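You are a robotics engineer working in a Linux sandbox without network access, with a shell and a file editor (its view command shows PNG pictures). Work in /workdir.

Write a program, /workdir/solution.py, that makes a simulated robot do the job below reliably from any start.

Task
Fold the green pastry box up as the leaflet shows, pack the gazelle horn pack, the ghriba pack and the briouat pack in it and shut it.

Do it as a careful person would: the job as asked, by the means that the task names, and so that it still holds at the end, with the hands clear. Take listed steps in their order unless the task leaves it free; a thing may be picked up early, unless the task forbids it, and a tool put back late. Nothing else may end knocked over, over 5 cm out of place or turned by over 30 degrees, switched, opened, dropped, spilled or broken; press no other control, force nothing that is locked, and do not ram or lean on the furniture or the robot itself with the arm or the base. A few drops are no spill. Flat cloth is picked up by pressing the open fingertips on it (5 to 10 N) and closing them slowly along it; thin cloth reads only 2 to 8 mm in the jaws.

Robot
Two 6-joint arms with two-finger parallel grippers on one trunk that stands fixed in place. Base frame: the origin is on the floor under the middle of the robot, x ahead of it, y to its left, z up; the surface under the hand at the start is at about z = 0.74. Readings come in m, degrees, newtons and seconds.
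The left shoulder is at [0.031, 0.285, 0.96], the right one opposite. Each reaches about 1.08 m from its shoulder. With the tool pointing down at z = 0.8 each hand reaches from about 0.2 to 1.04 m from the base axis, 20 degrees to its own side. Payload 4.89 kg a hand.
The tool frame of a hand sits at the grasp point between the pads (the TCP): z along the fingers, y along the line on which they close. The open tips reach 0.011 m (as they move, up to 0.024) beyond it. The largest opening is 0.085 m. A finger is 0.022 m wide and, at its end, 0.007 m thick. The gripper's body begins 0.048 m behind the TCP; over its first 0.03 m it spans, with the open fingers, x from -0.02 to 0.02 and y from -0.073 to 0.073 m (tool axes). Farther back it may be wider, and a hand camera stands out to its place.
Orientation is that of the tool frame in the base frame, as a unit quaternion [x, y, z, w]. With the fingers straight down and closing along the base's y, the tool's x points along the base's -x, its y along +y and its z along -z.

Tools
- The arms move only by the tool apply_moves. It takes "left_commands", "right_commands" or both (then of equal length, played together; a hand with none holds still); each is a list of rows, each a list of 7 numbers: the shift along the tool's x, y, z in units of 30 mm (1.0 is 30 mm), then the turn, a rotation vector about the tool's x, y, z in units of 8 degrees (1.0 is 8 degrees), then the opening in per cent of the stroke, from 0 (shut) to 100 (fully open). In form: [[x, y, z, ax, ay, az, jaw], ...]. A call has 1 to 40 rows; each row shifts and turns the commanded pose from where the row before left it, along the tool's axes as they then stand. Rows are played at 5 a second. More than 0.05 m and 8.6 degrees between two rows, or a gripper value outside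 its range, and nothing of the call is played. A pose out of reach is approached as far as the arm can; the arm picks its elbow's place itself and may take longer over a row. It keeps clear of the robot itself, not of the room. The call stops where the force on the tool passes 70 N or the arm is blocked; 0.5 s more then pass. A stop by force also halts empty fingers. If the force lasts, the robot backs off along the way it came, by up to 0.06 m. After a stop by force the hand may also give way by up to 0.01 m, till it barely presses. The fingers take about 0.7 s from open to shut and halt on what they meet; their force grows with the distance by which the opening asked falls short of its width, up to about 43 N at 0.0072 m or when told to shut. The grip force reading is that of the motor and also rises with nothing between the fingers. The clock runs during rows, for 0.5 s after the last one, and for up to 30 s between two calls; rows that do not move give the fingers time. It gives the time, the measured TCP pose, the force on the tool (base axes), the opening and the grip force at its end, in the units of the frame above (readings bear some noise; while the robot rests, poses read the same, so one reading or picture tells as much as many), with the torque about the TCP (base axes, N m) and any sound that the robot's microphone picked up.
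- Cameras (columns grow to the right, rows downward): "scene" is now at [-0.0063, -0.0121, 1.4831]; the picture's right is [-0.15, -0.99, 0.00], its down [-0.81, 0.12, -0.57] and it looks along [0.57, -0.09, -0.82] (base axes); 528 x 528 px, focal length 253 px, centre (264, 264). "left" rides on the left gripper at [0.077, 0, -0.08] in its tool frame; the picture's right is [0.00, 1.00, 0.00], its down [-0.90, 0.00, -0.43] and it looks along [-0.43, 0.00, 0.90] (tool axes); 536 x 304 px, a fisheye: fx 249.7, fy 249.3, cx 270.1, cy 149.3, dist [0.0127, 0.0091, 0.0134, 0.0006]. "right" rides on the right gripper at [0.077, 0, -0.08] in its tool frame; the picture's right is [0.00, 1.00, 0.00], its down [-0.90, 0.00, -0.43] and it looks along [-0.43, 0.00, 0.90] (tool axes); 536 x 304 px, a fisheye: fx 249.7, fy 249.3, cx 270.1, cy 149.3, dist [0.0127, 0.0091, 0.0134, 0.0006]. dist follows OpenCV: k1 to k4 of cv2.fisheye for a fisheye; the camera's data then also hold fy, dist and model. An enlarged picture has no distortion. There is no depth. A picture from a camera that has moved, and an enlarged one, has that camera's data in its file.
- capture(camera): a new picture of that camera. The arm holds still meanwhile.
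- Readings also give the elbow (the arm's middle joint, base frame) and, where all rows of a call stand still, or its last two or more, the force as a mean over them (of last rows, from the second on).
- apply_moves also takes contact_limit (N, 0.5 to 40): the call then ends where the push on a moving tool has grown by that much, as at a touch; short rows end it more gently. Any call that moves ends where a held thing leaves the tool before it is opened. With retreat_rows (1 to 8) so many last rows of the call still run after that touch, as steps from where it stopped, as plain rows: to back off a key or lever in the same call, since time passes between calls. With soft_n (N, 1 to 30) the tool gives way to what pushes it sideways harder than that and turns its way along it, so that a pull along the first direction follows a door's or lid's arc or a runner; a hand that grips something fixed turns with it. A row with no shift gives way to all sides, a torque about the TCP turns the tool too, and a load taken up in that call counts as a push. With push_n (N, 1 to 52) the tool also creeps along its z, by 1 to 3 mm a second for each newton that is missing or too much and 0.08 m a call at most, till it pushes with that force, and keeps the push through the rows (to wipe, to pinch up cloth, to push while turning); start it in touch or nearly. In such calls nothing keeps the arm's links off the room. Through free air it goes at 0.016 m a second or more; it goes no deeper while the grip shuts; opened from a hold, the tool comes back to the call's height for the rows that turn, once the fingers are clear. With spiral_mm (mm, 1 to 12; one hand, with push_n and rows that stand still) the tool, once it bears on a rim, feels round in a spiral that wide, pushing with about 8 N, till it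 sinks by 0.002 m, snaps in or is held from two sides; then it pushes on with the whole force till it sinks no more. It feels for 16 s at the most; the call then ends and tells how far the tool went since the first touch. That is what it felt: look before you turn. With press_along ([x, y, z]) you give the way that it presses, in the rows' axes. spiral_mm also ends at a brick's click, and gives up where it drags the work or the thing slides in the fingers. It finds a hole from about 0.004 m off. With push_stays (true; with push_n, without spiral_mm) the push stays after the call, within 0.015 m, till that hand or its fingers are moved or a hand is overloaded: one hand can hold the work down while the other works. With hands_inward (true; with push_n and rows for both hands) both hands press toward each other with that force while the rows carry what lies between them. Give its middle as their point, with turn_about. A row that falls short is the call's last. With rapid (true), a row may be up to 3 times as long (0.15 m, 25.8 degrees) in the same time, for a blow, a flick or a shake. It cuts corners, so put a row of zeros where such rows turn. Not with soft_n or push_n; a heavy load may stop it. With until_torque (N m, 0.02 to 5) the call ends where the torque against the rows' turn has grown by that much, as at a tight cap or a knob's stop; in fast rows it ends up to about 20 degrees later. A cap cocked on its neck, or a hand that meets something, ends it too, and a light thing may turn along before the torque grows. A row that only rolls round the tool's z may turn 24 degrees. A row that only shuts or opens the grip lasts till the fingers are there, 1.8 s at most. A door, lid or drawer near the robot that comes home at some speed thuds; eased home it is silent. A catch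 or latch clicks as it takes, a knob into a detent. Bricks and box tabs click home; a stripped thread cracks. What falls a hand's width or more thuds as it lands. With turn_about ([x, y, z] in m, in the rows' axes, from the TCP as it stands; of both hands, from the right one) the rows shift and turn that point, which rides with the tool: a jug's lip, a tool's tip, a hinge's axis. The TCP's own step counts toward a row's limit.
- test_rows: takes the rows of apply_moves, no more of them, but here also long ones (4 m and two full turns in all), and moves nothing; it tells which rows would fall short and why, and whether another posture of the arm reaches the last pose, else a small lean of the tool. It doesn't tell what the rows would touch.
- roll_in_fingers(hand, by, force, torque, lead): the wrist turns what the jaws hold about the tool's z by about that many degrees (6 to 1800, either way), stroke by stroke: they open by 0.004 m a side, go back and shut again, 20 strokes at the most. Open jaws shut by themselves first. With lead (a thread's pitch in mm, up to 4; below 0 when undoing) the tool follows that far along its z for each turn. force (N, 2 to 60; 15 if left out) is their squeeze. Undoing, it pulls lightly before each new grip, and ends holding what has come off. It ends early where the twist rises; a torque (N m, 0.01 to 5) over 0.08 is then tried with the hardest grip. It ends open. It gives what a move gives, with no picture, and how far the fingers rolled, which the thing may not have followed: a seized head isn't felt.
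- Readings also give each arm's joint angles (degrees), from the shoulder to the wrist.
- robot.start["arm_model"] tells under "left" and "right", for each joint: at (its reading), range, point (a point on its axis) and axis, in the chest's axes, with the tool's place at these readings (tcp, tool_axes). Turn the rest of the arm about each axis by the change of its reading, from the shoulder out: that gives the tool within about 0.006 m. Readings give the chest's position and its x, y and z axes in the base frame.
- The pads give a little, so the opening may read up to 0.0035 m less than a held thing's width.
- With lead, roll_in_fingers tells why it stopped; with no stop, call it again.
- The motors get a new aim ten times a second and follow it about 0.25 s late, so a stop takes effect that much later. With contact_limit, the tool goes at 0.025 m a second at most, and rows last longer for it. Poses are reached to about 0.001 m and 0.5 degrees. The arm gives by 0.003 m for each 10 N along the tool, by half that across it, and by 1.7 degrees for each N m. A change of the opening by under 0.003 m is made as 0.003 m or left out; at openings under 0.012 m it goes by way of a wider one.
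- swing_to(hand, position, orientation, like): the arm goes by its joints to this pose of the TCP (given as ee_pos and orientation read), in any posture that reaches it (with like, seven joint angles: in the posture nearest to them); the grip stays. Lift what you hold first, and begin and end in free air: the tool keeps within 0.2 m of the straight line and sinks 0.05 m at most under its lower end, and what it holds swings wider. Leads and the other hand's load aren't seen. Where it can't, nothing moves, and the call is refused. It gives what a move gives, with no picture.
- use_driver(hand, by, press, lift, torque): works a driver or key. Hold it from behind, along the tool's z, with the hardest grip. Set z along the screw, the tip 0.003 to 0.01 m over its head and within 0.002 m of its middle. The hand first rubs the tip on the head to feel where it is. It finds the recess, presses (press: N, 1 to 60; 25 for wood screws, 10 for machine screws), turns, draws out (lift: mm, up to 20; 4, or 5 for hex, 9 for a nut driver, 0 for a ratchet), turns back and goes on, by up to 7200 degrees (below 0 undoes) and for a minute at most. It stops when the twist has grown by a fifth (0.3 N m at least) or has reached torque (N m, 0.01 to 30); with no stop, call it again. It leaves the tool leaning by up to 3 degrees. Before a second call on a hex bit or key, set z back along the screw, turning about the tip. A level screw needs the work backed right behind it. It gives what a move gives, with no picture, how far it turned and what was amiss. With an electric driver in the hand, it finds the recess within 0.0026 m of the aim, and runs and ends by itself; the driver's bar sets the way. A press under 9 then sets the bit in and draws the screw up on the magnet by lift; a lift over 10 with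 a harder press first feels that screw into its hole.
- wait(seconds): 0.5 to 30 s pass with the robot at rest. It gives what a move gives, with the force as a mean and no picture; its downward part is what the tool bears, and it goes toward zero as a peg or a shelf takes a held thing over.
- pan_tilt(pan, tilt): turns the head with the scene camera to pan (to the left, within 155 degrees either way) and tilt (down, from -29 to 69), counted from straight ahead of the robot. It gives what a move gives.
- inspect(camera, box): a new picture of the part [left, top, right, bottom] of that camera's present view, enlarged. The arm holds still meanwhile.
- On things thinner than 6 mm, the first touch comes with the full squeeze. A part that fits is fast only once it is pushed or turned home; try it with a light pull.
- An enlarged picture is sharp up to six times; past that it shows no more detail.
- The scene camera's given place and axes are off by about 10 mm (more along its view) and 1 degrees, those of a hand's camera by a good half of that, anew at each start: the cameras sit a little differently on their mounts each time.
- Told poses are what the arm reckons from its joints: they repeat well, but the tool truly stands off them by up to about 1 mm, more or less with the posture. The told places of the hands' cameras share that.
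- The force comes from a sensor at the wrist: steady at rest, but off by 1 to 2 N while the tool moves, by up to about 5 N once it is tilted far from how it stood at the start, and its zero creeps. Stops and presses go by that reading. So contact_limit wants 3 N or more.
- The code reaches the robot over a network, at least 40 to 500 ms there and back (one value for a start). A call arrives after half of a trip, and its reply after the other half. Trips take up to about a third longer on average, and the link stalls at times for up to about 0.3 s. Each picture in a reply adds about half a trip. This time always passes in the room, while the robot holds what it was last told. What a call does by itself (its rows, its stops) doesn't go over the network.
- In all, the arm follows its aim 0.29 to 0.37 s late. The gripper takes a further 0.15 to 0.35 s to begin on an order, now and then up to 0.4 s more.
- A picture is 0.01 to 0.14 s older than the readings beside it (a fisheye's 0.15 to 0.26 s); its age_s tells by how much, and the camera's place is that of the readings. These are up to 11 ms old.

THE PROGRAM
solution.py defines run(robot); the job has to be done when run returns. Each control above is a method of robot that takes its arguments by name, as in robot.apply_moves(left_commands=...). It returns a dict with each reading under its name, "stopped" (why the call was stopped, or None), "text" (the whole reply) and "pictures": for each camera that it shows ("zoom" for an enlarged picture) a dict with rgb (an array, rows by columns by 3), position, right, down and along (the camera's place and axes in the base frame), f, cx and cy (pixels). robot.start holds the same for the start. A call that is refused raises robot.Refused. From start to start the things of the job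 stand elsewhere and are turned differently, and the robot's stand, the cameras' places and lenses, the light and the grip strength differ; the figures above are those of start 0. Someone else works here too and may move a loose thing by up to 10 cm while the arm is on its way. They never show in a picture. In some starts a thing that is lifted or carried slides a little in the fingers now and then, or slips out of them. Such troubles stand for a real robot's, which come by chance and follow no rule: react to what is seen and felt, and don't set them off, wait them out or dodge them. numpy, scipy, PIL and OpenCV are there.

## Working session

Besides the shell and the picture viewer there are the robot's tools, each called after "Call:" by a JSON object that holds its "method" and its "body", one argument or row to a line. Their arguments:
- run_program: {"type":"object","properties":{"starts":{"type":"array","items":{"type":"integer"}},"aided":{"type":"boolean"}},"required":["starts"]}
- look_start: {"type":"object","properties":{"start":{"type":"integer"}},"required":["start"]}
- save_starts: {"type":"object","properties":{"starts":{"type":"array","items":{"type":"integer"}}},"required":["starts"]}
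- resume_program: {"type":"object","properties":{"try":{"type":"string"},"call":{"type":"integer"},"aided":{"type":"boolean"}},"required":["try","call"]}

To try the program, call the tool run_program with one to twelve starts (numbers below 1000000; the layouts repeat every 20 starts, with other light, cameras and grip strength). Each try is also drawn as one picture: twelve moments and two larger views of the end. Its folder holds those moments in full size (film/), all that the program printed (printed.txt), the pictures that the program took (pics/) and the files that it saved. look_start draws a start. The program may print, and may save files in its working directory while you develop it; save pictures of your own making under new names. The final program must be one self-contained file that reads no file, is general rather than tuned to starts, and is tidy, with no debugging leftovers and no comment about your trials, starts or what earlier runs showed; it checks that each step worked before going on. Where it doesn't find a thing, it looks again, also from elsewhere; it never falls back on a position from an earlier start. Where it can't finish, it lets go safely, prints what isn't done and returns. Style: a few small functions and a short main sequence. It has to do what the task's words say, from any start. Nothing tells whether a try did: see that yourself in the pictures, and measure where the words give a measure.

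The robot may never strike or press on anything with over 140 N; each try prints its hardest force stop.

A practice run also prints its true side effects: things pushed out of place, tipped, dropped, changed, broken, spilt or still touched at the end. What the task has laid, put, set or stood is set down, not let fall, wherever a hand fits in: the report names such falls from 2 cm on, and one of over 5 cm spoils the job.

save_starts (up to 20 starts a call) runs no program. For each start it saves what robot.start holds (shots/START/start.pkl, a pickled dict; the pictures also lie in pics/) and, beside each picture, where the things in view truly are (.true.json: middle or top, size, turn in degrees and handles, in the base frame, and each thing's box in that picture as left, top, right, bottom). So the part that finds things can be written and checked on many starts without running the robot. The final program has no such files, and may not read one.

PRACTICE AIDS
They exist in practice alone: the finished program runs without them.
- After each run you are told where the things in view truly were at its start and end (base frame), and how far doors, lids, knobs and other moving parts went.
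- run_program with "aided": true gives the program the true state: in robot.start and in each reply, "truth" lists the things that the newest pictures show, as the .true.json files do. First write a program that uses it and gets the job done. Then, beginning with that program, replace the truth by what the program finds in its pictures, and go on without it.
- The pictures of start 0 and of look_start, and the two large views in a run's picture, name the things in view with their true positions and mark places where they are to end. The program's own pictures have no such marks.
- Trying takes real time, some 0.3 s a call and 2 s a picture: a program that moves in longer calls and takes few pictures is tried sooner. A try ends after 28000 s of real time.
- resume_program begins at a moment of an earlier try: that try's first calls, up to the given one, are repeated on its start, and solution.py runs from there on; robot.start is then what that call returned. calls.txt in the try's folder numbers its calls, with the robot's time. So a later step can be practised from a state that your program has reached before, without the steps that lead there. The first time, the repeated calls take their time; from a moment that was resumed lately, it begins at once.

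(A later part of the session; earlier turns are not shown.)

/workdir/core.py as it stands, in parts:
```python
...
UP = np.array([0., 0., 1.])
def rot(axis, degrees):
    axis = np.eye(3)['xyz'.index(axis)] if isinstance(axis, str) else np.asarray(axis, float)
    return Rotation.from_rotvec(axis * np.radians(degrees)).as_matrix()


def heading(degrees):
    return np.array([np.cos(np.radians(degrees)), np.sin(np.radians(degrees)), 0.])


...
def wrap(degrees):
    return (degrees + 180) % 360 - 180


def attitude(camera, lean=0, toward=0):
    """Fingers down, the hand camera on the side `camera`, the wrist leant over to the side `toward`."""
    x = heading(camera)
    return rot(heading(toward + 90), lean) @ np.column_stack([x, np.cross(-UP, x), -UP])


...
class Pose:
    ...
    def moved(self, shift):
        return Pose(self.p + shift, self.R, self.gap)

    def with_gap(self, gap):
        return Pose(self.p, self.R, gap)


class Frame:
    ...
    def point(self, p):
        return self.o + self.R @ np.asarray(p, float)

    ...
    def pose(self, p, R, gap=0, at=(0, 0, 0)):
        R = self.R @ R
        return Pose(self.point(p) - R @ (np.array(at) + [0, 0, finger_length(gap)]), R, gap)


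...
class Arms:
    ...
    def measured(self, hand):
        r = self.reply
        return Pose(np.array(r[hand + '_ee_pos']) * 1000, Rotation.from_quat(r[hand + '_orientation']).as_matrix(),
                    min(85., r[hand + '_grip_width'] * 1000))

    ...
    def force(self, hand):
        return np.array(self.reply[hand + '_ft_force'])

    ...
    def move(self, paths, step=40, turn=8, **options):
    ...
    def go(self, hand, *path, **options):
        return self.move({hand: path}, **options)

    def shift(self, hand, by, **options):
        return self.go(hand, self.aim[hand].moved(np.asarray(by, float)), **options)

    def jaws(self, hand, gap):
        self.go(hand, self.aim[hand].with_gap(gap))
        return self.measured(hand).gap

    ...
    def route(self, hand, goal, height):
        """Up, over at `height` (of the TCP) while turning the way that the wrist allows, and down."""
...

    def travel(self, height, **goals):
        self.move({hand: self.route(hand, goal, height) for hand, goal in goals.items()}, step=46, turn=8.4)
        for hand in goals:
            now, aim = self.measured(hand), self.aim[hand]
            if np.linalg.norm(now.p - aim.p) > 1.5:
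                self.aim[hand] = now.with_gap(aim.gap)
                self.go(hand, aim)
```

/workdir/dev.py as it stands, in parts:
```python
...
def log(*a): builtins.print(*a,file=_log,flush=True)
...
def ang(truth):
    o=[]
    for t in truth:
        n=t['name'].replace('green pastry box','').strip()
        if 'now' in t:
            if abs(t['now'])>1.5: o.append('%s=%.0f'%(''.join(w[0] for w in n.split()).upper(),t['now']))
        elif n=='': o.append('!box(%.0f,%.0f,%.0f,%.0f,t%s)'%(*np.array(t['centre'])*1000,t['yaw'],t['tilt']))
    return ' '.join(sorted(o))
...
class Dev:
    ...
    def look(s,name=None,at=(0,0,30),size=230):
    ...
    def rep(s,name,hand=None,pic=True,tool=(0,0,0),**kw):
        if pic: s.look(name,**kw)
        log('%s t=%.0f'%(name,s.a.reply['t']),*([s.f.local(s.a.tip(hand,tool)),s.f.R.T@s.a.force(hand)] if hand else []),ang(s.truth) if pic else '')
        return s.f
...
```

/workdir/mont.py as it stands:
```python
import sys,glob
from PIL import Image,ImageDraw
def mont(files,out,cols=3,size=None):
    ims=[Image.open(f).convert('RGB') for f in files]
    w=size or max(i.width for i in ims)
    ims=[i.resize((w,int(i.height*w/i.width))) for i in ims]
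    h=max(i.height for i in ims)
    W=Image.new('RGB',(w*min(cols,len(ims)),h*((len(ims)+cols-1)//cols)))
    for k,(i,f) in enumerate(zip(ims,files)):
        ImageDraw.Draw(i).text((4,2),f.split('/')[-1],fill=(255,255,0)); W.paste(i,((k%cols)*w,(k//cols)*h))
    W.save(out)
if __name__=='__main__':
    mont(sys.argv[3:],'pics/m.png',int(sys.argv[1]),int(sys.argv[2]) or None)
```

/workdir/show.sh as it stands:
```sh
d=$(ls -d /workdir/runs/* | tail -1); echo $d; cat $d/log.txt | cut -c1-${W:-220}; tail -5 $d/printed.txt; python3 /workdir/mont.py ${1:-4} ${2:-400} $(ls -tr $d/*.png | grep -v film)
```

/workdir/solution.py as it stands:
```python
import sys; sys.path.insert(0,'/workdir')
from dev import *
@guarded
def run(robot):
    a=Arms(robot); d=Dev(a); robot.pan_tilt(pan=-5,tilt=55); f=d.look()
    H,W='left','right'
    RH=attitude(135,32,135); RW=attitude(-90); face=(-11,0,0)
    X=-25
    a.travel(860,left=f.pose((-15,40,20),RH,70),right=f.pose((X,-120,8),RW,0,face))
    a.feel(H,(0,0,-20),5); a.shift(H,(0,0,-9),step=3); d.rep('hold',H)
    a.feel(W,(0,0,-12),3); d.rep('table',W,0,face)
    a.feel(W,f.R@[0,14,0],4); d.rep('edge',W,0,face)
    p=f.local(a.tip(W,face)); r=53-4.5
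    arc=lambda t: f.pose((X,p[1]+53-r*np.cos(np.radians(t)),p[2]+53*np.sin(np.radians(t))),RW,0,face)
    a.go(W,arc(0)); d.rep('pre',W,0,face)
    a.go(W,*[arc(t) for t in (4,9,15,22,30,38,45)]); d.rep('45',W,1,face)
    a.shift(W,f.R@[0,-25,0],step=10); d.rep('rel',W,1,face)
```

View /workdir/pics/leaf.png

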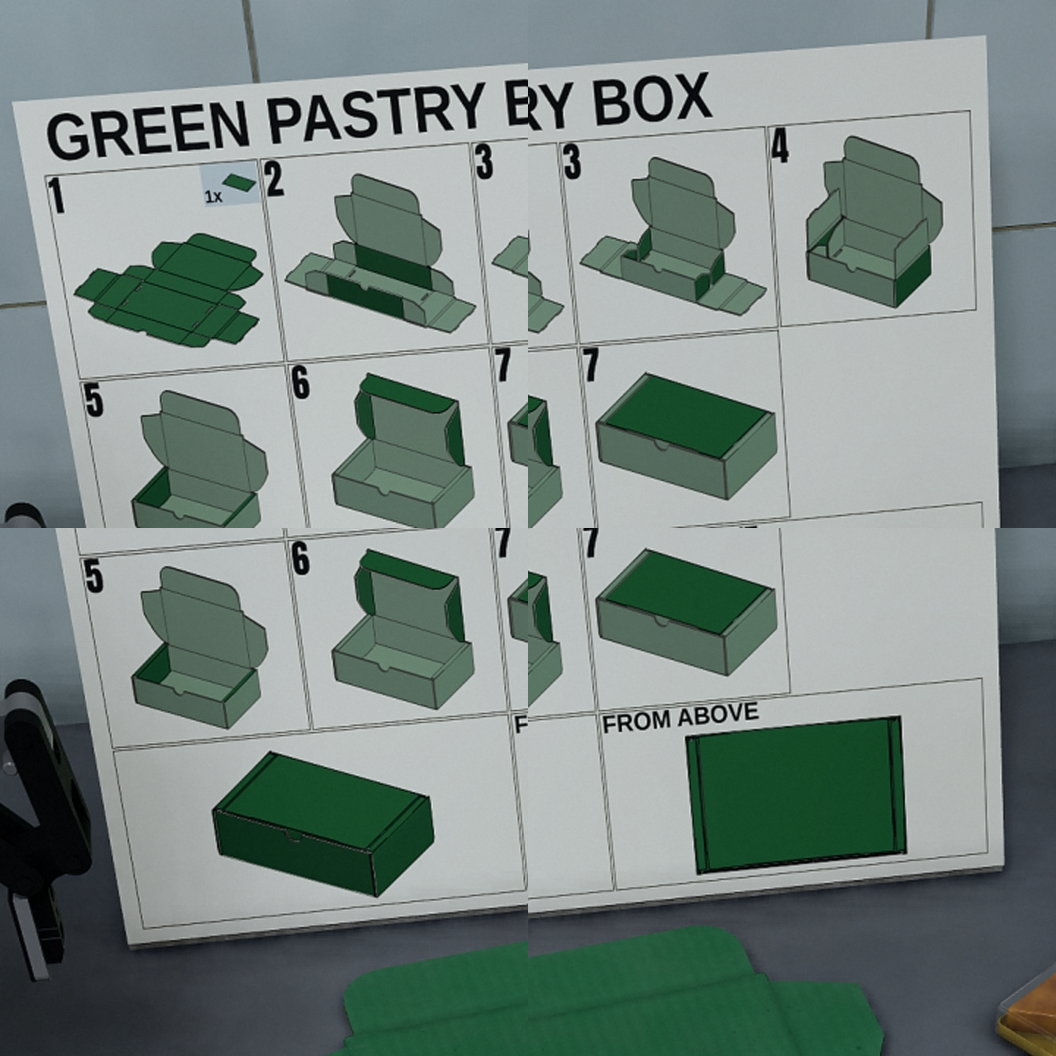

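View /workdir/runs/003_start0/topz.png

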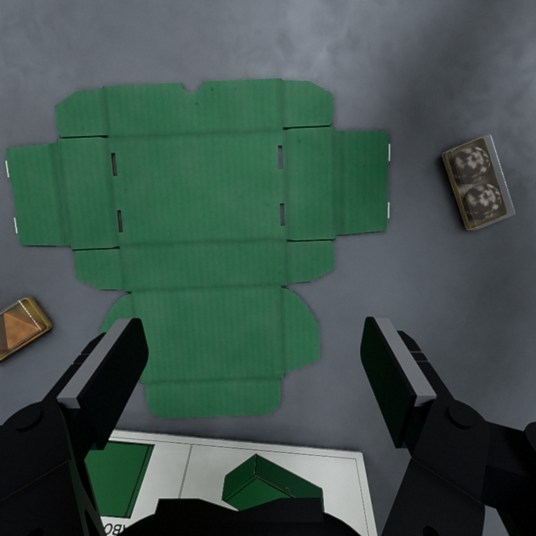

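```bash
cd /workdir; cat runs/015_start18/log.txt; cat runs/015_start18/calls.txt | cut -c1-200 | head -20; cat runs/007_start18/solution.py | tail -22; cat runs/007_start18/log.txt | cut -c1-200 | tail -22
```

```text
hold t=12 [-14.5  40.4   8.4] [ 1.6 -4.4 17.8] !box(596,-73,741,-87,t0)
table t=15 [ -25.  -120.8   -0.3] [-0.2  0.6  1.1] 
edge t=16 [ -25.4 -113.5   -0.2] [-0.4  0.   0. ] 
pre t=18 [ -24.5 -109.8    0.2] [-0.3 -0.8  0.2] 
45 t=20 [-26.2 -98.1  37. ] [ 0.4 -0.1 -0.4] !box(599,-74,742,-87,t0)
rel t=22 [ -25.4 -122.6   36.6] [0.  0.2 0.9] !box(599,-74,742,-87,t0)
1 1.3 s pan_tilt
2 1.5 s capture
3 1.8 s inspect
4 7.2 s apply_moves
5 9.7 s apply_moves
6 12.0 s apply_moves
7 12.2 s inspect
8 14.6 s apply_moves
9 16.4 s apply_moves
10 17.5 s apply_moves
11 19.8 s apply_moves
12 20.0 s inspect
13 21.8 s apply_moves
14 22.0 s inspect
import sys,os; sys.path.insert(0,'/workdir')
from lib0 import *
def run(robot):
    b=B(robot); f=F(pickle.load(open('/workdir/shots/18/start.pkl','rb')).get('truth') or __import__('json').load(open('/workdir/shots/18/pics/000_scene.true.json'))['things'])
    b.j['left']=80;b.j['right']=0
    def rep(n,pic=True):
        print(n,*f.loc(b,'right'),*f.loc(b,'left',15),ang(b.snap(n,'scene',[200,200,330,330])) if pic else '')
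    RR=ori([0,0,-1],[-1,0,0])
    b.go(right=[f.T((40,-128,8),RR)])
    z=0.6
    b.go(right=[f.T((40,-128,z),RR)],step=0.003); rep('a0',0)
    for y in (-124,-123,-122,-121,-120,-119,-118,-117):
        b.go(right=[f.T((40,y,z),RR)]); rep('a%d'%y,0)
        if f.loc(b,'right')[1][1]<-7: break
    for dz in (3,6,10,15,20):
        b.go(right=[f.T((40,y+53-np.sqrt(53**2-dz**2),z+dz),RR)],step=0.002); rep('b%d'%dz)
    for y in (-100,-85,-72):
        b.go(right=[f.T((40,y,z+20),RR)],step=0.005); rep('c%d'%y)
    b.go(right=[f.T((40,-130,z+20),RR)],step=0.01); rep('d')
    robot.wait(seconds=10); rep('e')
a0 [  40.2 -127.8    1.2] [-0.2  0.1  0.7] [-49.3   0.2   9.4] [ 1.7 -3.8 24.5] 
a-124 [  39.7 -123.9    1.4] [-0.8 -0.5  0.6] [-49.3   0.2   9.4] [ 1.6 -3.5 24.4] 
a-123 [  40.  -123.2    0.5] [-0.9 -1.9  0.9] [-49.3   0.2   9.4] [ 1.7 -3.6 24.5] 
a-122 [  40.  -123.1    0.6] [-1.1 -5.   0.6] [-49.4   0.2   9.4] [ 1.8 -3.1 24.2] 
a-121 [  40.  -123.     0.6] [ 1.5 -5.2  1. ] [-49.4   0.3   9.5] [ 1.7 -3.  24.1] 
a-120 [  40.2 -122.5    0.4] [ 1.8 -7.4  1.1] [-49.5   0.5   9.5] [ 1.5 -2.5 24.1] 
b3 [  40.1 -122.1    3.2] [ 2.2 -7.3 -0.5] [-49.7   0.7   9.5] [ 1.3 -2.  24.2] box [0.597, -0.073, 0.741] -86.0 tilt 0 FW=3 LOW=0 RFE=0 LWT=-0 BW=0 LFE=0 LBE=0 LIW=-0 ROW=0 RWT=-0 LLW=0
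b6 [  40.  -121.7    5.8] [ 0.5 -5.8 -1.3] [-49.8   0.8   9.5] [ 1.4 -2.  24.2] box [0.597, -0.073, 0.741] -86.0 tilt 0 FW=5 LOW=0 RFE=0 LWT=-0 BW=0 LFE=0 LBE=0 LIW=-0 ROW=0 RWT=-0 LLW=0
b10 [  39.4 -118.4   10.7] [-0.7 -0.9 -0.6] [-49.8   0.8   9.5] [ 1.3 -2.  24.2] box [0.597, -0.073, 0.741] -86.0 tilt 0 FW=0 LOW=0 RFE=0 LWT=-0 BW=0 LFE=0 LBE=0 LIW=-0 ROW=0 RWT=-0 LLW=0
b15 [  39.7 -117.9   15.8] [-0.1 -0.3 -0.5] [-49.8   0.7   9.5] [ 1.3 -2.2 24.1] box [0.597, -0.073, 0.741] -86.0 tilt 0 FW=0 LOW=0 RFE=0 LWT=-0 BW=0 LFE=0 LBE=0 LIW=-0 ROW=0 RWT=-0 LLW=0
b20 [  39.6 -116.2   21. ] [-0.2 -0.1  0.4] [-49.8   0.7   9.5] [ 1.3 -2.3 24.2] box [0.597, -0.073, 0.741] -86.0 tilt 0 FW=0 LOW=0 RFE=0 LWT=-0 BW=0 LFE=0 LBE=0 LIW=-0 ROW=0 RWT=-0 LLW=0
c-100 [  40.2 -100.4   21.1] [-0.4 -0.2 -0.4] [-49.8   0.7   9.4] [ 1.2 -2.3 24.3] box [0.597, -0.073, 0.741] -86.0 tilt 0 FW=0 LOW=0 RFE=0 LWT=-0 BW=0 LFE=0 LBE=0 LIW=-0 ROW=0 RWT=-0 LLW=0
c-85 [ 40.  -85.   20.9] [-0.3 -0.5  0.4] [-49.8   0.7   9.4] [ 1.1 -2.3 24.2] box [0.597, -0.073, 0.741] -86.0 tilt 0 FW=0 LOW=0 RFE=0 LWT=-0 BW=0 LFE=0 LBE=0 ROW=0 LIW=-0 RWT=-0 RIW=-0
c-72 [ 40.  -72.   21.4] [-0.4 -0.3  0.6] [-49.8   0.7   9.4] [ 1.2 -2.4 24.3] box [0.597, -0.073, 0.741] -86.0 tilt 0 FW=0 LOW=0 RFE=0 LWT=-0 BW=0 LFE=0 LBE=0 ROW=0 LIW=-0 RWT=-0 RIW=-0
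d [  40.1 -130.1   20.7] [ 0.1 -0.1  0.9] [-49.8   0.7   9.5] [ 1.2 -2.3 24. ] box [0.597, -0.073, 0.741] -86.0 tilt 0 LOW=0 FW=0 LWT=-0 RFE=-0 BW=0 LFE=0 LBE=0 LIW=-0 ROW=0 LLW=0 RWT=-0
e [  40.1 -130.1   20.7] [ 0.1 -0.1  0.9] [-49.8   0.7   9.5] [ 1.2 -2.3 24. ] box [0.597, -0.073, 0.741] -86.0 tilt 0 LOW=0 FW=0 LWT=-0 RFE=-0 BW=0 LFE=0 LBE=0 LIW=-0 ROW=0 LLW=0 RWT=-0
```

```bash
cd /workdir; cat > solution.py <<'E'
import sys; sys.path.insert(0,'/workdir')
from dev import *
@guarded
def run(robot):
    a=Arms(robot); d=Dev(a); robot.pan_tilt(pan=-5,tilt=55); f=d.look()
    H,W='left','right'
    RH=attitude(150,25,150); RW=attitude(-90); face=(-11,0,0)
    X=25
    a.travel(860,left=f.pose((-10,15,15),RH,70),right=f.pose((X,-120,8),RW,0,face))
    a.go(H,*[a.aim[H]]*10,push_n=40,push_stays=True,press_along=list(a.aim[H].R.T@-UP)); d.rep('hold',H); log(a.reply['text'][:300])
    a.go(W,f.pose((X,-120,0.5),RW,0,face)); d.rep('table',W,0,face)
    way=list(a.aim[W].R.T@f.R@[0,1,0])
    a.go(W,*[a.aim[W]]*6,push_n=12,press_along=way); d.rep('edge',W,1,face); log(a.reply['text'][:300]); d.rep('H',H,0)
    for k in range(4):
        a.go(W,a.aim[W].moved([0,0,9]),step=3,push_n=12 if k<2 else 6,press_along=way); d.rep('up',W,1,face); log(a.reply['text'][:200])
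    a.shift(W,f.R@[0,-25,0],step=10); d.rep('rel',W,1,face)
E
```

```text
(no output)
```

Call:
{"method": "run_program", "body": {
  "starts": [18],
  "aided": true
}}

```text
start 18: the program ran to its end; ended at 24 s after 19 calls; force stops 0; side effects: feast box is still touched; picture: runs/016_start18/film.png
truly, at the start (base frame, m): green pastry box middle [0.596, -0.073, 0.741], turned -87.0 degrees; gazelle horn pack middle [0.672, -0.34, 0.749], turned -107.0 degrees; green pastry box inside top [0.599, -0.073, 0.743], turned -87.0 degrees; ghriba pack middle [0.608, 0.231, 0.749], turned -75.0 degrees; briouat pack middle [0.824, -0.28, 0.749], turned 44.0 degrees; green pastry box left inner wall middle [0.585, 0.111, 0.741], turned to 0.0 degrees (shut 90.0, open 0.0); green pastry box left wall top middle [0.587, 0.081, 0.741], turned to 0.0 degrees (shut 90.0, open 0.0); green pastry box left outer wall middle [0.588, 0.052, 0.741], turned to -0.0 degrees (shut 90.0, open 0.0); green pastry box left front ear middle [0.505, 0.043, 0.741], turned to -0.0 degrees (shut 90.0, open 0.0); green pastry box left back ear middle [0.673, 0.052, 0.741], turned to 0.0 degrees (shut 90.0, open 0.0); green pastry box right inner wall middle [0.606, -0.257, 0.741], turned to 0.0 degrees (shut 90.0, open 0.0); green pastry box right wall top middle [0.604, -0.228, 0.741], turned to 0.0 degrees (shut 90.0, open 0.0); green pastry box right back ear middle [0.686, -0.189, 0.741], turned to 0.0 degrees (shut 90.0, open 0.0); green pastry box right outer wall middle [0.603, -0.198, 0.741], turned to -0.0 degrees (shut 90.0, open 0.0); green pastry box right lid wing middle [0.772, -0.17, 0.741], turned to 0.0 degrees (shut 90.0, open 0.0);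 green pastry box left lid wing middle [0.76, 0.043, 0.741], turned to 0.0 degrees (shut 90.0, open 0.0)
truly, at the end (base frame, m): green pastry box middle [0.598, -0.073, 0.741], turned -86.0 degrees; gazelle horn pack middle [0.672, -0.34, 0.749], turned -107.0 degrees; green pastry box inside top [0.602, -0.073, 0.743], turned -86.0 degrees; ghriba pack middle [0.608, 0.231, 0.749], turned -75.0 degrees; briouat pack middle [0.824, -0.28, 0.749], turned 44.0 degrees; green pastry box back wall middle [0.683, -0.067, 0.742], turned to 0.2 degrees (shut 90.0, open 0.0); green pastry box front wall middle [0.513, -0.079, 0.741], turned to 0.0 degrees (shut 90.0, open 0.0); green pastry box left outer wall middle [0.59, 0.052, 0.742], turned to 1.0 degrees (shut 90.0, open 0.0); green pastry box right front ear middle [0.522, -0.199, 0.742], turned to 0.2 degrees (shut 90.0, open 0.0); green pastry box left back ear middle [0.674, 0.053, 0.742], turned to 0.0 degrees (shut 90.0, open 0.0); green pastry box right outer wall middle [0.606, -0.198, 0.742], turned to 0.4 degrees (shut 90.0, open 0.0); green pastry box left wall top middle [0.588, 0.082, 0.742], turned to -0.0 degrees (shut 90.0, open 0.0); green pastry box left front ear middle [0.506, 0.042, 0.742], turned to 0.0 degrees (shut 90.0, open 0.0); green pastry box right back ear middle [0.69, -0.188, 0.742], turned to 0.0 degrees (shut 90.0, open 0.0); green pastry box lid middle [0.767, -0.062, 0.742], turned to -0.2 degrees (shut 90.0, open 0.0); green pastry box right wall top middle [0.608, -0.228, 0.742], turned to -0.0 degrees (shut 90.0, open 0.0)
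truly, parts that move: green pastry box left inner wall turns from 90 (shut) to 0 (open) degrees: 0 at the start, 0 to 0 on the way, 0 at the end; green pastry box left wall top turns from 90 (shut) to 0 (open) degrees: 0 at the start, 0 to 0 on the way, -0 at the end; green pastry box left outer wall turns from 90 (shut) to 0 (open) degrees: -0 at the start, -0 to 1 on the way, 1 at the end; green pastry box left front ear turns from 90 (shut) to 0 (open) degrees: -0 at the start, -0 to -0 on the way, 0 at the end; green pastry box left back ear turns from 90 (shut) to 0 (open) degrees: 0 at the start, 0 to 0 on the way, 0 at the end; green pastry box right inner wall turns from 90 (shut) to 0 (open) degrees: 0 at the start, 0 to 0 on the way, 0 at the end; green pastry box right wall top turns from 90 (shut) to 0 (open) degrees: 0 at the start, 0 to 0 on the way, -0 at the end; green pastry box right back ear turns from 90 (shut) to 0 (open) degrees: 0 at the start, 0 to 0 on the way, 0 at the end
```

```bash
cd /workdir; W=330 ./show.sh
```

```text
/workdir/runs/016_start18
hold t=10 [-9.  15.6  6.7] [ 0.3 -7.  41.1] !box(596,-73,741,-87,t0)
t: 9.5
left_ee_pos: [0.6142, -0.0574, 0.7606]
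left_orientation: [0.833, 0.508, -0.188, 0.11]
left_ft_force: [-7.0, -0.7, 41.1]
left_mean force: [-4.99, -0.42, 28.29]
left_still pressing with: 40
left_wrist_torque: [0.49, 0.67, -0.27]
left_grip_width: 0.0738
left_grip_force: 16.6
left_joint angles: [
table t=12 [  24.5 -119.8    1. ] [-0.4  0.7  0.5] 
edge t=14 [  23.8 -111.5    0.3] [  1.  -10.1   1.3] !box(597,-73,741,-86,t0)
t: 14.2
left_ee_pos: [0.6146, -0.0569, 0.7601]
left_orientation: [0.831, 0.512, -0.187, 0.111]
left_ft_force: [-5.5, 1.2, 39.5]
left_mean force: [-6.0, 0.09, 40.15]
left_still pressing with: 40
left_wrist_torque: [0.38, 0.59, 0.05]
left_grip_width: 0.0749
left_grip_force: 17.8
left_joint angles: [21
H t=14 [-9.5 15.3  6.5] [-1.5 -5.4 39.5] 
up t=16 [  24.  -110.8    7.5] [ 1.  -9.1 -2.3] !box(597,-73,741,-86,t0) FW=8
t: 16.2
left_ee_pos: [0.6147, -0.0569, 0.76]
left_orientation: [0.83, 0.513, -0.187, 0.111]
left_ft_force: [-5.4, 1.4, 39.8]
left_still pressing with: 40
left_wrist_torque: [0.39, 0.56, 0.07]
left_gri
up t=18 [  23.8 -106.4   18.7] [-1.3 -0.8  0.8] !box(598,-73,741,-86,t0)
t: 18.1
left_ee_pos: [0.6149, -0.0568, 0.76]
left_orientation: [0.83, 0.513, -0.187, 0.111]
left_ft_force: [-5.2, 1.1, 39.6]
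left_still pressing with: 40
left_wrist_torque: [0.4, 0.54, 0.11]
left_grip
up t=20 [  24.3 -104.    27.8] [-0.2  0.3 -0.7] !box(598,-73,741,-86,t0)
t: 20.0
left_ee_pos: [0.6149, -0.0568, 0.76]
left_orientation: [0.83, 0.513, -0.187, 0.111]
left_ft_force: [-5.3, 1.1, 39.9]
left_still pressing with: 40
left_wrist_torque: [0.41, 0.53, 0.08]
left_gri
up t=22 [ 23.8 -98.1  36.7] [-0.3  0.   1.2] !box(598,-73,741,-86,t0)
t: 21.9
left_ee_pos: [0.6149, -0.0568, 0.76]
left_orientation: [0.83, 0.513, -0.187, 0.111]
left_ft_force: [-5.4, 1.1, 40.0]
left_still pressing with: 40
left_wrist_torque: [0.41, 0.53, 0.1]
left_grip
rel t=24 [  23.1 -123.1   36.8] [ 0.4 -0.1  0.4] !box(598,-73,741,-86,t0)
```

```bash
cd /workdir; cat > solution.py <<'E'
import sys; sys.path.insert(0,'/workdir')
from dev import *
@guarded
def run(robot):
    a=Arms(robot); d=Dev(a); robot.pan_tilt(pan=-5,tilt=55); f=d.look()
    H,W='left','right'
    RH=attitude(150,25,150); RW=attitude(-90); face=(-11,0,0)
    X=25
    a.travel(860,left=f.pose((-10,15,15),RH,70),right=f.pose((X,-120,8),RW,0,face))
    a.go(H,*[a.aim[H]]*10,push_n=40,push_stays=True,press_along=list(a.aim[H].R.T@-UP)); d.rep('hold',H)
    for F in (9,12,15,19):
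        f=d.f
        a.go(W,f.pose((X,-117,10),RW,0,face),f.pose((X,-117,-.5),RW,0,face),step=10); d.rep('table',W,0,face)
        way=list(a.aim[W].R.T@f.R@[0,1,0])
        a.go(W,*[a.aim[W]]*6,push_n=F,press_along=way); d.rep('edge',W,0,face)
        p=a.aim[W]
        a.go(W,*[p.moved(f.R@[0,53*(1-np.cos(t)),53*np.sin(t)]) for t in np.radians([12,24,36])]); d.rep('up',W,1,face)
        a.shift(W,f.R@[0,-25,0],step=10); d.rep('rel',W,1,face)
        if 'FW' in ang(d.truth): break
E
```

```text
(no output)
```

Call:
{"method": "run_program", "body": {
  "starts": [18],
  "aided": true
}}

```text
start 18: the program ran to its end; ended at 35 s after 24 calls; force stops 0; side effects: feast box is still touched; picture: runs/017_start18/film.png
truly, at the start (base frame, m): green pastry box middle [0.596, -0.073, 0.741], turned -87.0 degrees; gazelle horn pack middle [0.672, -0.34, 0.749], turned -107.0 degrees; green pastry box inside top [0.599, -0.073, 0.743], turned -87.0 degrees; ghriba pack middle [0.608, 0.231, 0.749], turned -75.0 degrees; briouat pack middle [0.824, -0.28, 0.749], turned 44.0 degrees; green pastry box left inner wall middle [0.585, 0.111, 0.741], turned to 0.0 degrees (shut 90.0, open 0.0); green pastry box left wall top middle [0.587, 0.081, 0.741], turned to 0.0 degrees (shut 90.0, open 0.0); green pastry box left outer wall middle [0.588, 0.052, 0.741], turned to -0.0 degrees (shut 90.0, open 0.0); green pastry box left front ear middle [0.505, 0.043, 0.741], turned to -0.0 degrees (shut 90.0, open 0.0); green pastry box left back ear middle [0.673, 0.052, 0.741], turned to 0.0 degrees (shut 90.0, open 0.0); green pastry box right inner wall middle [0.606, -0.257, 0.741], turned to 0.0 degrees (shut 90.0, open 0.0); green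 pastry box right wall top middle [0.604, -0.228, 0.741], turned to 0.0 degrees (shut 90.0, open 0.0); green pastry box right back ear middle [0.686, -0.189, 0.741], turned to 0.0 degrees (shut 90.0, open 0.0); green pastry box right outer wall middle [0.603, -0.198, 0.741], turned to -0.0 degrees (shut 90.0, open 0.0); green pastry box right lid wing middle [0.772, -0.17, 0.741], turned to 0.0 degrees (shut 90.0, open 0.0); green pastry box left lid wing middle [0.76, 0.043, 0.741], turned to 0.0 degrees (shut 90.0, open 0.0)
truly, at the end (base frame, m): green pastry box middle [0.6, -0.073, 0.741], turned -86.0 degrees; gazelle horn pack middle [0.672, -0.34, 0.749], turned -107.0 degrees; green pastry box inside top [0.604, -0.073, 0.743], turned -86.0 degrees; ghriba pack middle [0.608, 0.231, 0.749], turned -75.0 degrees; briouat pack middle [0.824, -0.28, 0.749], turned 44.0 degrees; green pastry box front wall middle [0.516, -0.08, 0.747], turned to 12.5 degrees (shut 90.0, open 0.0); green pastry box back wall middle [0.686, -0.067, 0.742], turned to 0.3 degrees (shut 90.0, open 0.0); green pastry box left outer wall middle [0.591, 0.052, 0.742], turned to 1.0 degrees (shut 90.0, open 0.0); green pastry box right front ear middle [0.526, -0.2, 0.747], turned to 0.6 degrees (shut 90.0, open 0.0); green pastry box left back ear middle [0.675, 0.054, 0.742], turned to 0.3 degrees (shut 90.0, open 0.0); green pastry box left wall top middle [0.589, 0.081, 0.742], turned to -0.1 degrees (shut 90.0, open 0.0); green pastry box right outer wall middle [0.61, -0.198, 0.742], turned to 0.8 degrees (shut 90.0, open 0.0); green pastry box left front ear middle [0.508, 0.041, 0.747], turned to 0.2 degrees (shut 90.0, open 0.0); green pastry box right back ear middle [0.694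, -0.187, 0.742], turned to 0.6 degrees (shut 90.0, open 0.0); green pastry box lid middle [0.769, -0.06, 0.742], turned to -0.3 degrees (shut 90.0, open 0.0); green pastry box left inner wall middle [0.586, 0.111, 0.743], turned to -0.1 degrees (shut 90.0, open 0.0)
truly, parts that move: green pastry box left inner wall turns from 90 (shut) to 0 (open) degrees: 0 at the start, -0.1 to 0 on the way, -0.1 at the end; green pastry box left wall top turns from 90 (shut) to 0 (open) degrees: 0 at the start, -0.1 to 0 on the way, -0.1 at the end; green pastry box left outer wall turns from 90 (shut) to 0 (open) degrees: -0 at the start, -0 to 1 on the way, 1 at the end; green pastry box left front ear turns from 90 (shut) to 0 (open) degrees: -0 at the start, -0 to 0.2 on the way, 0.2 at the end; green pastry box left back ear turns from 90 (shut) to 0 (open) degrees: 0 at the start, 0 to 0.3 on the way, 0.3 at the end; green pastry box right inner wall turns from 90 (shut) to 0 (open) degrees: 0 at the start, 0 to 0 on the way, 0 at the end; green pastry box right wall top turns from 90 (shut) to 0 (open) degrees: 0 at the start, 0 to 0 on the way, -0 at the end; green pastry box right back ear turns from 90 (shut) to 0 (open) degrees: 0 at the start, 0 to 0.6 on the way, 0.6 at the end
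```

```bash
cd /workdir; W=330 ./show.sh
```

```text
/workdir/runs/017_start18
hold t=10 [-9.  15.6  6.7] [ 0.3 -7.  41.1] !box(596,-73,741,-87,t0)
table t=12 [  24.6 -117.2    1. ] [-0.3  0.5  0.7] 
edge t=14 [  25.1 -111.2    0.1] [ 1.5 -5.9 -0.2] 
up t=16 [ 24.1 -99.5  31.1] [ 0.4 -0.2  0.1] !box(597,-73,741,-86,t0)
rel t=18 [  24.3 -123.4   30.3] [-0.9 -0.3  1. ] !box(597,-73,741,-86,t0)
table t=20 [  24.8 -113.4    0.1] [-0.7 -0.3  2.2] 
edge t=22 [  24.9 -111.9   -0.1] [  1.  -11.6   4.9] 
up t=24 [ 24.2 -99.5  30.1] [ 0.2 -0.  -0.2] !box(598,-73,741,-86,t0)
rel t=26 [  24.2 -124.    30.3] [-0.6  0.3 -0.8] !box(598,-73,741,-86,t0)
table t=28 [  24.6 -112.6   -0. ] [ 0.7 -1.3  3.2] 
edge t=30 [  24.6 -111.7   -0.2] [  1.8 -14.7   6. ] 
up t=32 [  24.1 -103.    29.1] [  0.4 -11.9   2.1] !box(600,-73,741,-86,t0) FW=34
rel t=34 [  23.9 -123.6   29.9] [-0.4  0.3  0. ] !box(600,-73,741,-86,t0) FW=12
```

```bash
cd /workdir
python3 - <<'E'
s=open('core.py').read()
i=s.index("    def travel(")
s=s[:i]+'''    def travel(self, height, **goals):
        self.move({hand: self.route(hand, goal, height) for hand, goal in goals.items()}, step=46, turn=8.4)
        off = {hand: [goal] for hand, goal in goals.items() if self.settle(hand, goal) > 1}
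        if off:
            self.move(off)

    def settle(self, hand, goal=None):
        """In free air: take the measured pose as the aim; gives its distance from `goal`."""
        goal, now = goal or self.aim[hand], self.measured(hand)
        self.aim[hand] = now.with_gap(goal.gap)
        return np.linalg.norm(now.p - goal.p) + 2 * np.degrees(Rotation.from_matrix(now.R.T @ goal.R).magnitude())

    def press(self, hand, way, newtons, rows=8, **options):
        at = self.aim[hand]
        self.go(hand, *[at] * rows, push_n=newtons, press_along=list(at.R.T @ way), **options)

    def withdraw(self, hand, by, gap=None):
        at = self.aim[hand].moved(np.asarray(by, float))
        self.go(hand, at if gap is None else at.with_gap(gap), step=20)
        self.settle(hand)

    def park(self, *hands):
        self.travel(960, **{h: Pose((470, 440 * SIDE[h], 960), attitude(180), self.aim[h].gap) for h in hands})
'''
s=s.replace("UP = np","SIDE = {'left': 1, 'right': -1}\nUP = np")
open('core.py','w').write(s)
E
cat > steps.py <<'E'
from dev import *
FACE=(-11,0,0)
def hold(a,hand,f,p,R,newtons=30,gap=70,height=880):
    a.travel(height,**{hand:f.pose((p[0],p[1],17),R,gap)})
    a.press(hand,-UP,newtons,10,push_stays=True)
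def let_go(a,hand,length=45):
    a.withdraw(hand,-length*a.aim[hand].R[:,2]*.5+UP*length*.5)
def against(f,hinge,out,into,radius,angle,R):
    t=np.radians(angle); out,into=np.asarray(out,float),np.asarray(into,float)
    u,n=out*np.cos(t)+into*np.sin(t),into*np.cos(t)-out*np.sin(t)
    return f.pose(hinge+radius*u-(1.5+11*abs(n@R[:,0])+6.5*abs(n@R[:,1]))*n,R)
def prise(a,hand,f,edge,side,length,newtons,angle):
    out=heading(side); R=attitude(side)
    a.travel(830,**{hand:f.pose(np.array([*edge,8])+7*out,R,0,FACE)})
    a.shift(hand,-8*UP,step=8)
    a.press(hand,-f.R@out,newtons,7)
    at=a.aim[hand]
    a.go(hand,*[at.moved(length*(np.sin(t)*UP-(1-np.cos(t))*f.R@out)) for t in np.radians(np.linspace(0,angle,5)[1:])],step=45)
    held=a.force(hand)@f.R@out
    a.withdraw(hand,f.R@out*(12+length*.3))
    return held
def fold_front(a,hand,f,x,peak,lean=25):
    R=attitude(-90,lean,-90); h=np.array([x,-59,1.5])
    path=[against(f,h,(0,-1,0),UP,40,t,R) for t in np.linspace(30,peak,11)]
    a.travel(790,**{hand:path[0].moved(f.R@[0,-32,0])})
    a.go(hand,*path,step=12)
def spin(p0,R0,centre0,centre1,turn,t,gap):
    Q=rot('z',turn*t)
    return Pose(centre0+(centre1-centre0)*t+Q@(p0-centre0),Q@R0,gap)
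def carry(a,hand,f,goal,camera,x=45):
    R=attitude(camera)
    a.travel(870,**{hand:f.pose((x,-64,24),R,45)})
    a.jaws(hand,0); at=a.aim[hand]; turn=wrap(goal.yaw-f.yaw)
    n=int(max(abs(turn)/6,np.linalg.norm(goal.o-f.o)/20))+1
    a.go(hand,*[spin(at.p,at.R,f.point((0,-5,0)),goal.o,turn,t,0) for t in np.arange(1,n+1)/n])
def move_pack(a,hand,t,to):
    c=np.array(t['centre'])*1000; cam=180+(t['yaw']+90-180+90)%180-90
    g=Frame(c[0],c[1],0); R=attitude(cam)
    a.travel(860,**{hand:g.pose((0,0,4),R,75)}); a.jaws(hand,40)
    a.travel(a.aim[hand].p[2]+8,**{hand:Frame(*to,0).pose((0,0,4),attitude(180),40)}); a.jaws(hand,75); a.withdraw(hand,50*UP)
E
cat > solution.py <<'E'
import sys; sys.path.insert(0,'/workdir')
from steps import *
@guarded
def run(robot):
    a=Arms(robot); d=Dev(a); robot.pan_tilt(pan=-5,tilt=55); T={t['name']:t for t in robot.capture(camera='scene')['truth']}; f=d.look()
    move_pack(a,'left',T['ghriba pack'],(600,460))
    H,W='left','right'
    hold(a,H,f,(-10,15),attitude(150,25,150),40)
    log('held',prise(a,W,f,(30,-112),-90,53,18,52)); f=d.rep('prise',W)
    fold_front(a,W,f,35,130); d.rep('fold',W); a.withdraw(W,f.R@[0,-30,40]); let_go(a,H); a.park(H); f=d.rep('rest',W)
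    carry(a,W,f,Frame(570,-50,0),180); f=d.rep('carried',W); log(a.measured(W).gap)
    hold(a,H,f,(0,92),attitude(90,30,90),25); f=d.rep('hold',H)
    at=a.aim[W]
    for t in (10,20,30,45):
        t=np.radians(t); a.go(W,at.moved(f.R@[0,118*(1-np.cos(t)),118*np.sin(t)]),step=10); d.rep('lift',W,pic=t>.5); log(a.reply['right_wrist_torque'])
    let_go(a,H); a.park(H)
    a.go(W,*[at.moved(f.R@[0,118*(1-np.cos(t)),118*np.sin(t)]) for t in np.radians([30,15,0])],step=10); d.rep('down',W)
    a.jaws(W,45); a.withdraw(W,50*UP); d.rep('free',W)
E
```

```text
(no output)
```

Call:
{"method": "run_program", "body": {
  "starts": [18],
  "aided": true
}}

```text
start 18: the program ran to its end; ended at 43 s after 25 calls; force stops 0; side effects: none; picture: runs/018_start18/film.png
truly, at the start (base frame, m): green pastry box middle [0.596, -0.073, 0.741], turned -87.0 degrees; gazelle horn pack middle [0.672, -0.34, 0.749], turned -107.0 degrees; green pastry box inside top [0.599, -0.073, 0.743], turned -87.0 degrees; ghriba pack middle [0.608, 0.231, 0.749], turned -75.0 degrees; briouat pack middle [0.824, -0.28, 0.749], turned 44.0 degrees; green pastry box left inner wall middle [0.585, 0.111, 0.741], turned to 0.0 degrees (shut 90.0, open 0.0); green pastry box left wall top middle [0.587, 0.081, 0.741], turned to 0.0 degrees (shut 90.0, open 0.0); green pastry box left outer wall middle [0.588, 0.052, 0.741], turned to -0.0 degrees (shut 90.0, open 0.0); green pastry box left front ear middle [0.505, 0.043, 0.741], turned to -0.0 degrees (shut 90.0, open 0.0); green pastry box left back ear middle [0.673, 0.052, 0.741], turned to 0.0 degrees (shut 90.0, open 0.0); green pastry box right inner wall middle [0.606, -0.257, 0.741], turned to 0.0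 degrees (shut 90.0, open 0.0); green pastry box right wall top middle [0.604, -0.228, 0.741], turned to 0.0 degrees (shut 90.0, open 0.0); green pastry box right back ear middle [0.686, -0.189, 0.741], turned to 0.0 degrees (shut 90.0, open 0.0); green pastry box right outer wall middle [0.603, -0.198, 0.741], turned to -0.0 degrees (shut 90.0, open 0.0); green pastry box right lid wing middle [0.772, -0.17, 0.741], turned to 0.0 degrees (shut 90.0, open 0.0); green pastry box left lid wing middle [0.76, 0.043, 0.741], turned to 0.0 degrees (shut 90.0, open 0.0)
truly, at the end (base frame, m): green pastry box middle [0.601, -0.072, 0.741], turned -86.0 degrees; gazelle horn pack middle [0.672, -0.34, 0.749], turned -107.0 degrees; green pastry box inside top [0.605, -0.072, 0.743], turned -86.0 degrees; ghriba pack middle [0.6, 0.458, 0.749], turned -90.0 degrees; briouat pack middle [0.824, -0.28, 0.749], turned 44.0 degrees; green pastry box back wall middle [0.687, -0.066, 0.742], turned to 0.2 degrees (shut 90.0, open 0.0); green pastry box front wall middle [0.516, -0.079, 0.742], turned to 0.0 degrees (shut 90.0, open 0.0); green pastry box left outer wall middle [0.591, 0.052, 0.742], turned to 0.8 degrees (shut 90.0, open 0.0); green pastry box left back ear middle [0.676, 0.055, 0.742], turned to 0.0 degrees (shut 90.0, open 0.0); green pastry box right front ear middle [0.527, -0.199, 0.742], turned to 0.6 degrees (shut 90.0, open 0.0); green pastry box left wall top middle [0.589, 0.082, 0.742], turned to -0.1 degrees (shut 90.0, open 0.0); green pastry box left front ear middle [0.508, 0.042, 0.742], turned to 0.0 degrees (shut 90.0, open 0.0); green pastry box right outer wall middle [0.611, -0.197, 0.742], turned to 0.7 degrees (shut 90.0, open 0.0); green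 pastry box lid middle [0.77, -0.059, 0.742], turned to -0.3 degrees (shut 90.0, open 0.0); green pastry box right back ear middle [0.695, -0.186, 0.742], turned to 0.3 degrees (shut 90.0, open 0.0); green pastry box left inner wall middle [0.587, 0.111, 0.743], turned to -0.1 degrees (shut 90.0, open 0.0)
truly, parts that move: green pastry box left inner wall turns from 90 (shut) to 0 (open) degrees: 0 at the start, -0.1 to 0 on the way, -0.1 at the end; green pastry box left wall top turns from 90 (shut) to 0 (open) degrees: 0 at the start, -0.1 to 0 on the way, -0.1 at the end; green pastry box left outer wall turns from 90 (shut) to 0 (open) degrees: -0 at the start, -0 to 0.9 on the way, 0.8 at the end; green pastry box left front ear turns from 90 (shut) to 0 (open) degrees: -0 at the start, -0 to -0 on the way, 0 at the end; green pastry box left back ear turns from 90 (shut) to 0 (open) degrees: 0 at the start, 0 to 0 on the way, 0 at the end; green pastry box right inner wall turns from 90 (shut) to 0 (open) degrees: 0 at the start, 0 to 0 on the way, 0 at the end; green pastry box right wall top turns from 90 (shut) to 0 (open) degrees: 0 at the start, -0.1 to 0 on the way, -0.1 at the end; green pastry box right back ear turns from 90 (shut) to 0 (open) degrees: 0 at the start, 0 to 0.3 on the way, 0.3 at the end
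```

```bash
cd /workdir; ./show.sh 4 330
```

```text
/workdir/runs/018_start18
held 0.9764431718021283
prise t=34 [  26.8 -128.9   41.3] [-0.5 -0.3  0.9] !box(601,-73,741,-85,t0)
fold t=40 [ 34.5 -37.7  36.5] [ 0.5 -0.9 -0.3] !box(601,-73,741,-85,t0)
gth*a.aim[hand].R[:,2]*.5+UP*length*.5)
    ~~~~~~~~~~^^^^^^^^^^^^^^^^^^^^^^^^^^^^^^^^^^^^^^^^^^^^^^^^^
  File "/workdir/core.py", line 168, in withdraw
    self.go(hand, at if gap is None else at.with_gap(gap), step=20)
    ~~~~~~~^^^^^^^^^^^^^^^^^^^^^^^^^^^^^^^^^^^^^^^^^^^^^^^^^^^^^^^^
  File "/workdir/core.py", line 116, in go
    return self.move({hand: path}, **options)
           ~~~~~~~~~^^^^^^^^^^^^^^^^^^^^^^^^^
  File "/workdir/core.py", line 112, in move
    raise Trouble(self.reply['stopped'] or [l for l in self.reply['text'].split('\n') if 'out of reach' in l][0])
core.Trouble: stopped in row 3 (left hand): the held thing left the tool; the commanded pose is now the measured one
```

```bash
cd /workdir; python3 - <<'E'
s=open('core.py').read()
s=s.replace('''        self.go(hand, at if gap is None else at.with_gap(gap), step=20)
        self.settle(hand)''','''        at = at if gap is None else at.with_gap(gap)
        try:
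            self.go(hand, at, step=20)
        except Trouble:
            self.go(hand, at, step=20)
        self.settle(hand)''')
open('core.py','w').write(s)
E
cat > solution.py <<'E'
import sys; sys.path.insert(0,'/workdir')
from steps import *
@guarded
def run(robot):
    a=Arms(robot); d=Dev(a); robot.pan_tilt(pan=-5,tilt=55); T={t['name']:t for t in robot.capture(camera='scene')['truth']}; f=d.look()
    move_pack(a,'left',T['ghriba pack'],(600,460))
    H,W='left','right'
    a.travel(880,left=f.pose((0,25,17),attitude(180,20,150),70))
    a.press(H,-UP,50,10); d.rep('h',H,0)
    at=a.aim[H]; a.go(H,*[at.moved(f.R@[0,-k,0]) for k in range(1,7)],push_n=50,press_along=list(at.R.T@-UP),push_stays=True); f=d.rep('h',H)
    out=heading(-90); R=attitude(-90)
    for N in (9,11,13,15,18,22):
        a.travel(780,right=f.pose(np.array([30,-112,6])+5*out,R,0,FACE))
        a.shift(W,-8*UP,step=8); d.rep('down',W,0,FACE)
        a.press(W,-f.R@out,N,10); d.rep('pre',W,0,FACE); d.rep('  H',H,0)
        at=a.aim[W]
        a.go(W,*[at.moved(53*(np.sin(t)*UP-(1-np.cos(t))*f.R@out)+2*UP) for t in np.radians(np.linspace(0,52,5)[1:])],step=45); d.rep('up',W,1,FACE)
        a.withdraw(W,f.R@out*28); f=d.rep('rel',W)
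        if 'FW' in ang(d.truth): break
    fold_front(a,W,f,35,130); d.rep('fold',W); a.withdraw(W,f.R@[0,-30,40]); let_go(a,H); a.park(H); f=d.rep('rest',W)
    carry(a,W,f,Frame(570,-50,0),180); f=d.rep('carried',W); log(a.measured(W).gap)
    hold(a,H,f,(0,92),attitude(90,30,90),25); f=d.rep('hold',H)
    at=a.aim[W]
    for t in (10,20,30,45):
        t=np.radians(t); a.go(W,at.moved(f.R@[0,118*(1-np.cos(t)),118*np.sin(t)]),step=10); d.rep('lift',W,pic=t>.5); log(a.reply['right_wrist_torque'])
    let_go(a,H); a.park(H)
    a.go(W,*[at.moved(f.R@[0,118*(1-np.cos(t)),118*np.sin(t)]) for t in np.radians([30,15,0])],step=10); d.rep('down',W)
    a.jaws(W,45); a.withdraw(W,50*UP); d.rep('free',W)
E
```

```text
(no output)
```

Call:
{"method": "run_program", "body": {
  "starts": [18],
  "aided": true
}}

```text
start 18: the program ran to its end; ended at 111 s after 67 calls; force stops 0; side effects: none; picture: runs/019_start18/film.png
truly, at the start (base frame, m): green pastry box middle [0.596, -0.073, 0.741], turned -87.0 degrees; gazelle horn pack middle [0.672, -0.34, 0.749], turned -107.0 degrees; green pastry box inside top [0.599, -0.073, 0.743], turned -87.0 degrees; ghriba pack middle [0.608, 0.231, 0.749], turned -75.0 degrees; briouat pack middle [0.824, -0.28, 0.749], turned 44.0 degrees; green pastry box left inner wall middle [0.585, 0.111, 0.741], turned to 0.0 degrees (shut 90.0, open 0.0); green pastry box left wall top middle [0.587, 0.081, 0.741], turned to 0.0 degrees (shut 90.0, open 0.0); green pastry box left outer wall middle [0.588, 0.052, 0.741], turned to -0.0 degrees (shut 90.0, open 0.0); green pastry box left front ear middle [0.505, 0.043, 0.741], turned to -0.0 degrees (shut 90.0, open 0.0); green pastry box left back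 ear middle [0.673, 0.052, 0.741], turned to 0.0 degrees (shut 90.0, open 0.0); green pastry box right inner wall middle [0.606, -0.257, 0.741], turned to 0.0 degrees (shut 90.0, open 0.0); green pastry box right wall top middle [0.604, -0.228, 0.741], turned to 0.0 degrees (shut 90.0, open 0.0); green pastry box right back ear middle [0.686, -0.189, 0.741], turned to 0.0 degrees (shut 90.0, open 0.0); green pastry box right outer wall middle [0.603, -0.198, 0.741], turned to -0.0 degrees (shut 90.0, open 0.0); green pastry box right lid wing middle [0.772, -0.17, 0.741], turned to 0.0 degrees (shut 90.0, open 0.0); green pastry box left lid wing middle [0.76, 0.043, 0.741], turned to 0.0 degrees (shut 90.0, open 0.0)
truly, at the end (base frame, m): green pastry box middle [0.594, -0.067, 0.742], turned -88.0 degrees; gazelle horn pack middle [0.672, -0.34, 0.749], turned -107.0 degrees; green pastry box inside top [0.598, -0.067, 0.743], turned -88.0 degrees; ghriba pack middle [0.6, 0.459, 0.749], turned -90.0 degrees; briouat pack middle [0.824, -0.28, 0.749], turned 44.0 degrees; green pastry box back wall middle [0.679, -0.064, 0.742], turned to -0.0 degrees (shut 90.0, open 0.0); green pastry box lid middle [0.763, -0.06, 0.742], turned to 0.1 degrees (shut 90.0, open 0.0); green pastry box right back ear middle [0.683, -0.185, 0.742], turned to 0.2 degrees (shut 90.0, open 0.0); green pastry box right outer wall middle [0.599, -0.192, 0.742], turned to 0.1 degrees (shut 90.0, open 0.0); green pastry box left back ear middle [0.673, 0.057, 0.742], turned to 0.2 degrees (shut 90.0, open 0.0); green pastry box right wall top middle [0.6, -0.222, 0.742], turned to -0.0 degrees (shut 90.0, open 0.0); green pastry box left lid wing middle [0.76, 0.046, 0.742], turned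 to 0.2 degrees (shut 90.0, open 0.0); green pastry box right lid wing middle [0.769, -0.166, 0.742], turned to 0.1 degrees (shut 90.0, open 0.0); green pastry box tuck flap middle [0.843, -0.057, 0.742], turned to -0.0 degrees (shut 90.0, open 0.0); green pastry box front wall middle [0.509, -0.071, 0.743], turned to 2.3 degrees (shut 90.0, open 0.0); green pastry box right inner wall middle [0.602, -0.251, 0.742], turned to -0.0 degrees (shut 90.0, open 0.0)
truly, parts that move: green pastry box left inner wall turns from 90 (shut) to 0 (open) degrees: 0 at the start, 0 to 0 on the way, 0 at the end; green pastry box left wall top turns from 90 (shut) to 0 (open) degrees: 0 at the start, 0 to 0 on the way, -0 at the end; green pastry box left outer wall turns from 90 (shut) to 0 (open) degrees: -0 at the start, -0 to 0.3 on the way, 0.3 at the end; green pastry box left front ear turns from 90 (shut) to 0 (open) degrees: -0 at the start, -0 to -0 on the way, 0 at the end; green pastry box left back ear turns from 90 (shut) to 0 (open) degrees: 0 at the start, 0 to 0.2 on the way, 0.2 at the end; green pastry box right inner wall turns from 90 (shut) to 0 (open) degrees: 0 at the start, 0 to 0 on the way, -0 at the end; green pastry box right wall top turns from 90 (shut) to 0 (open) degrees: 0 at the start, 0 to 0 on the way, -0 at the end; green pastry box right back ear turns from 90 (shut) to 0 (open) degrees: 0 at the start, 0 to 0.2 on the way, 0.2 at the end
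```

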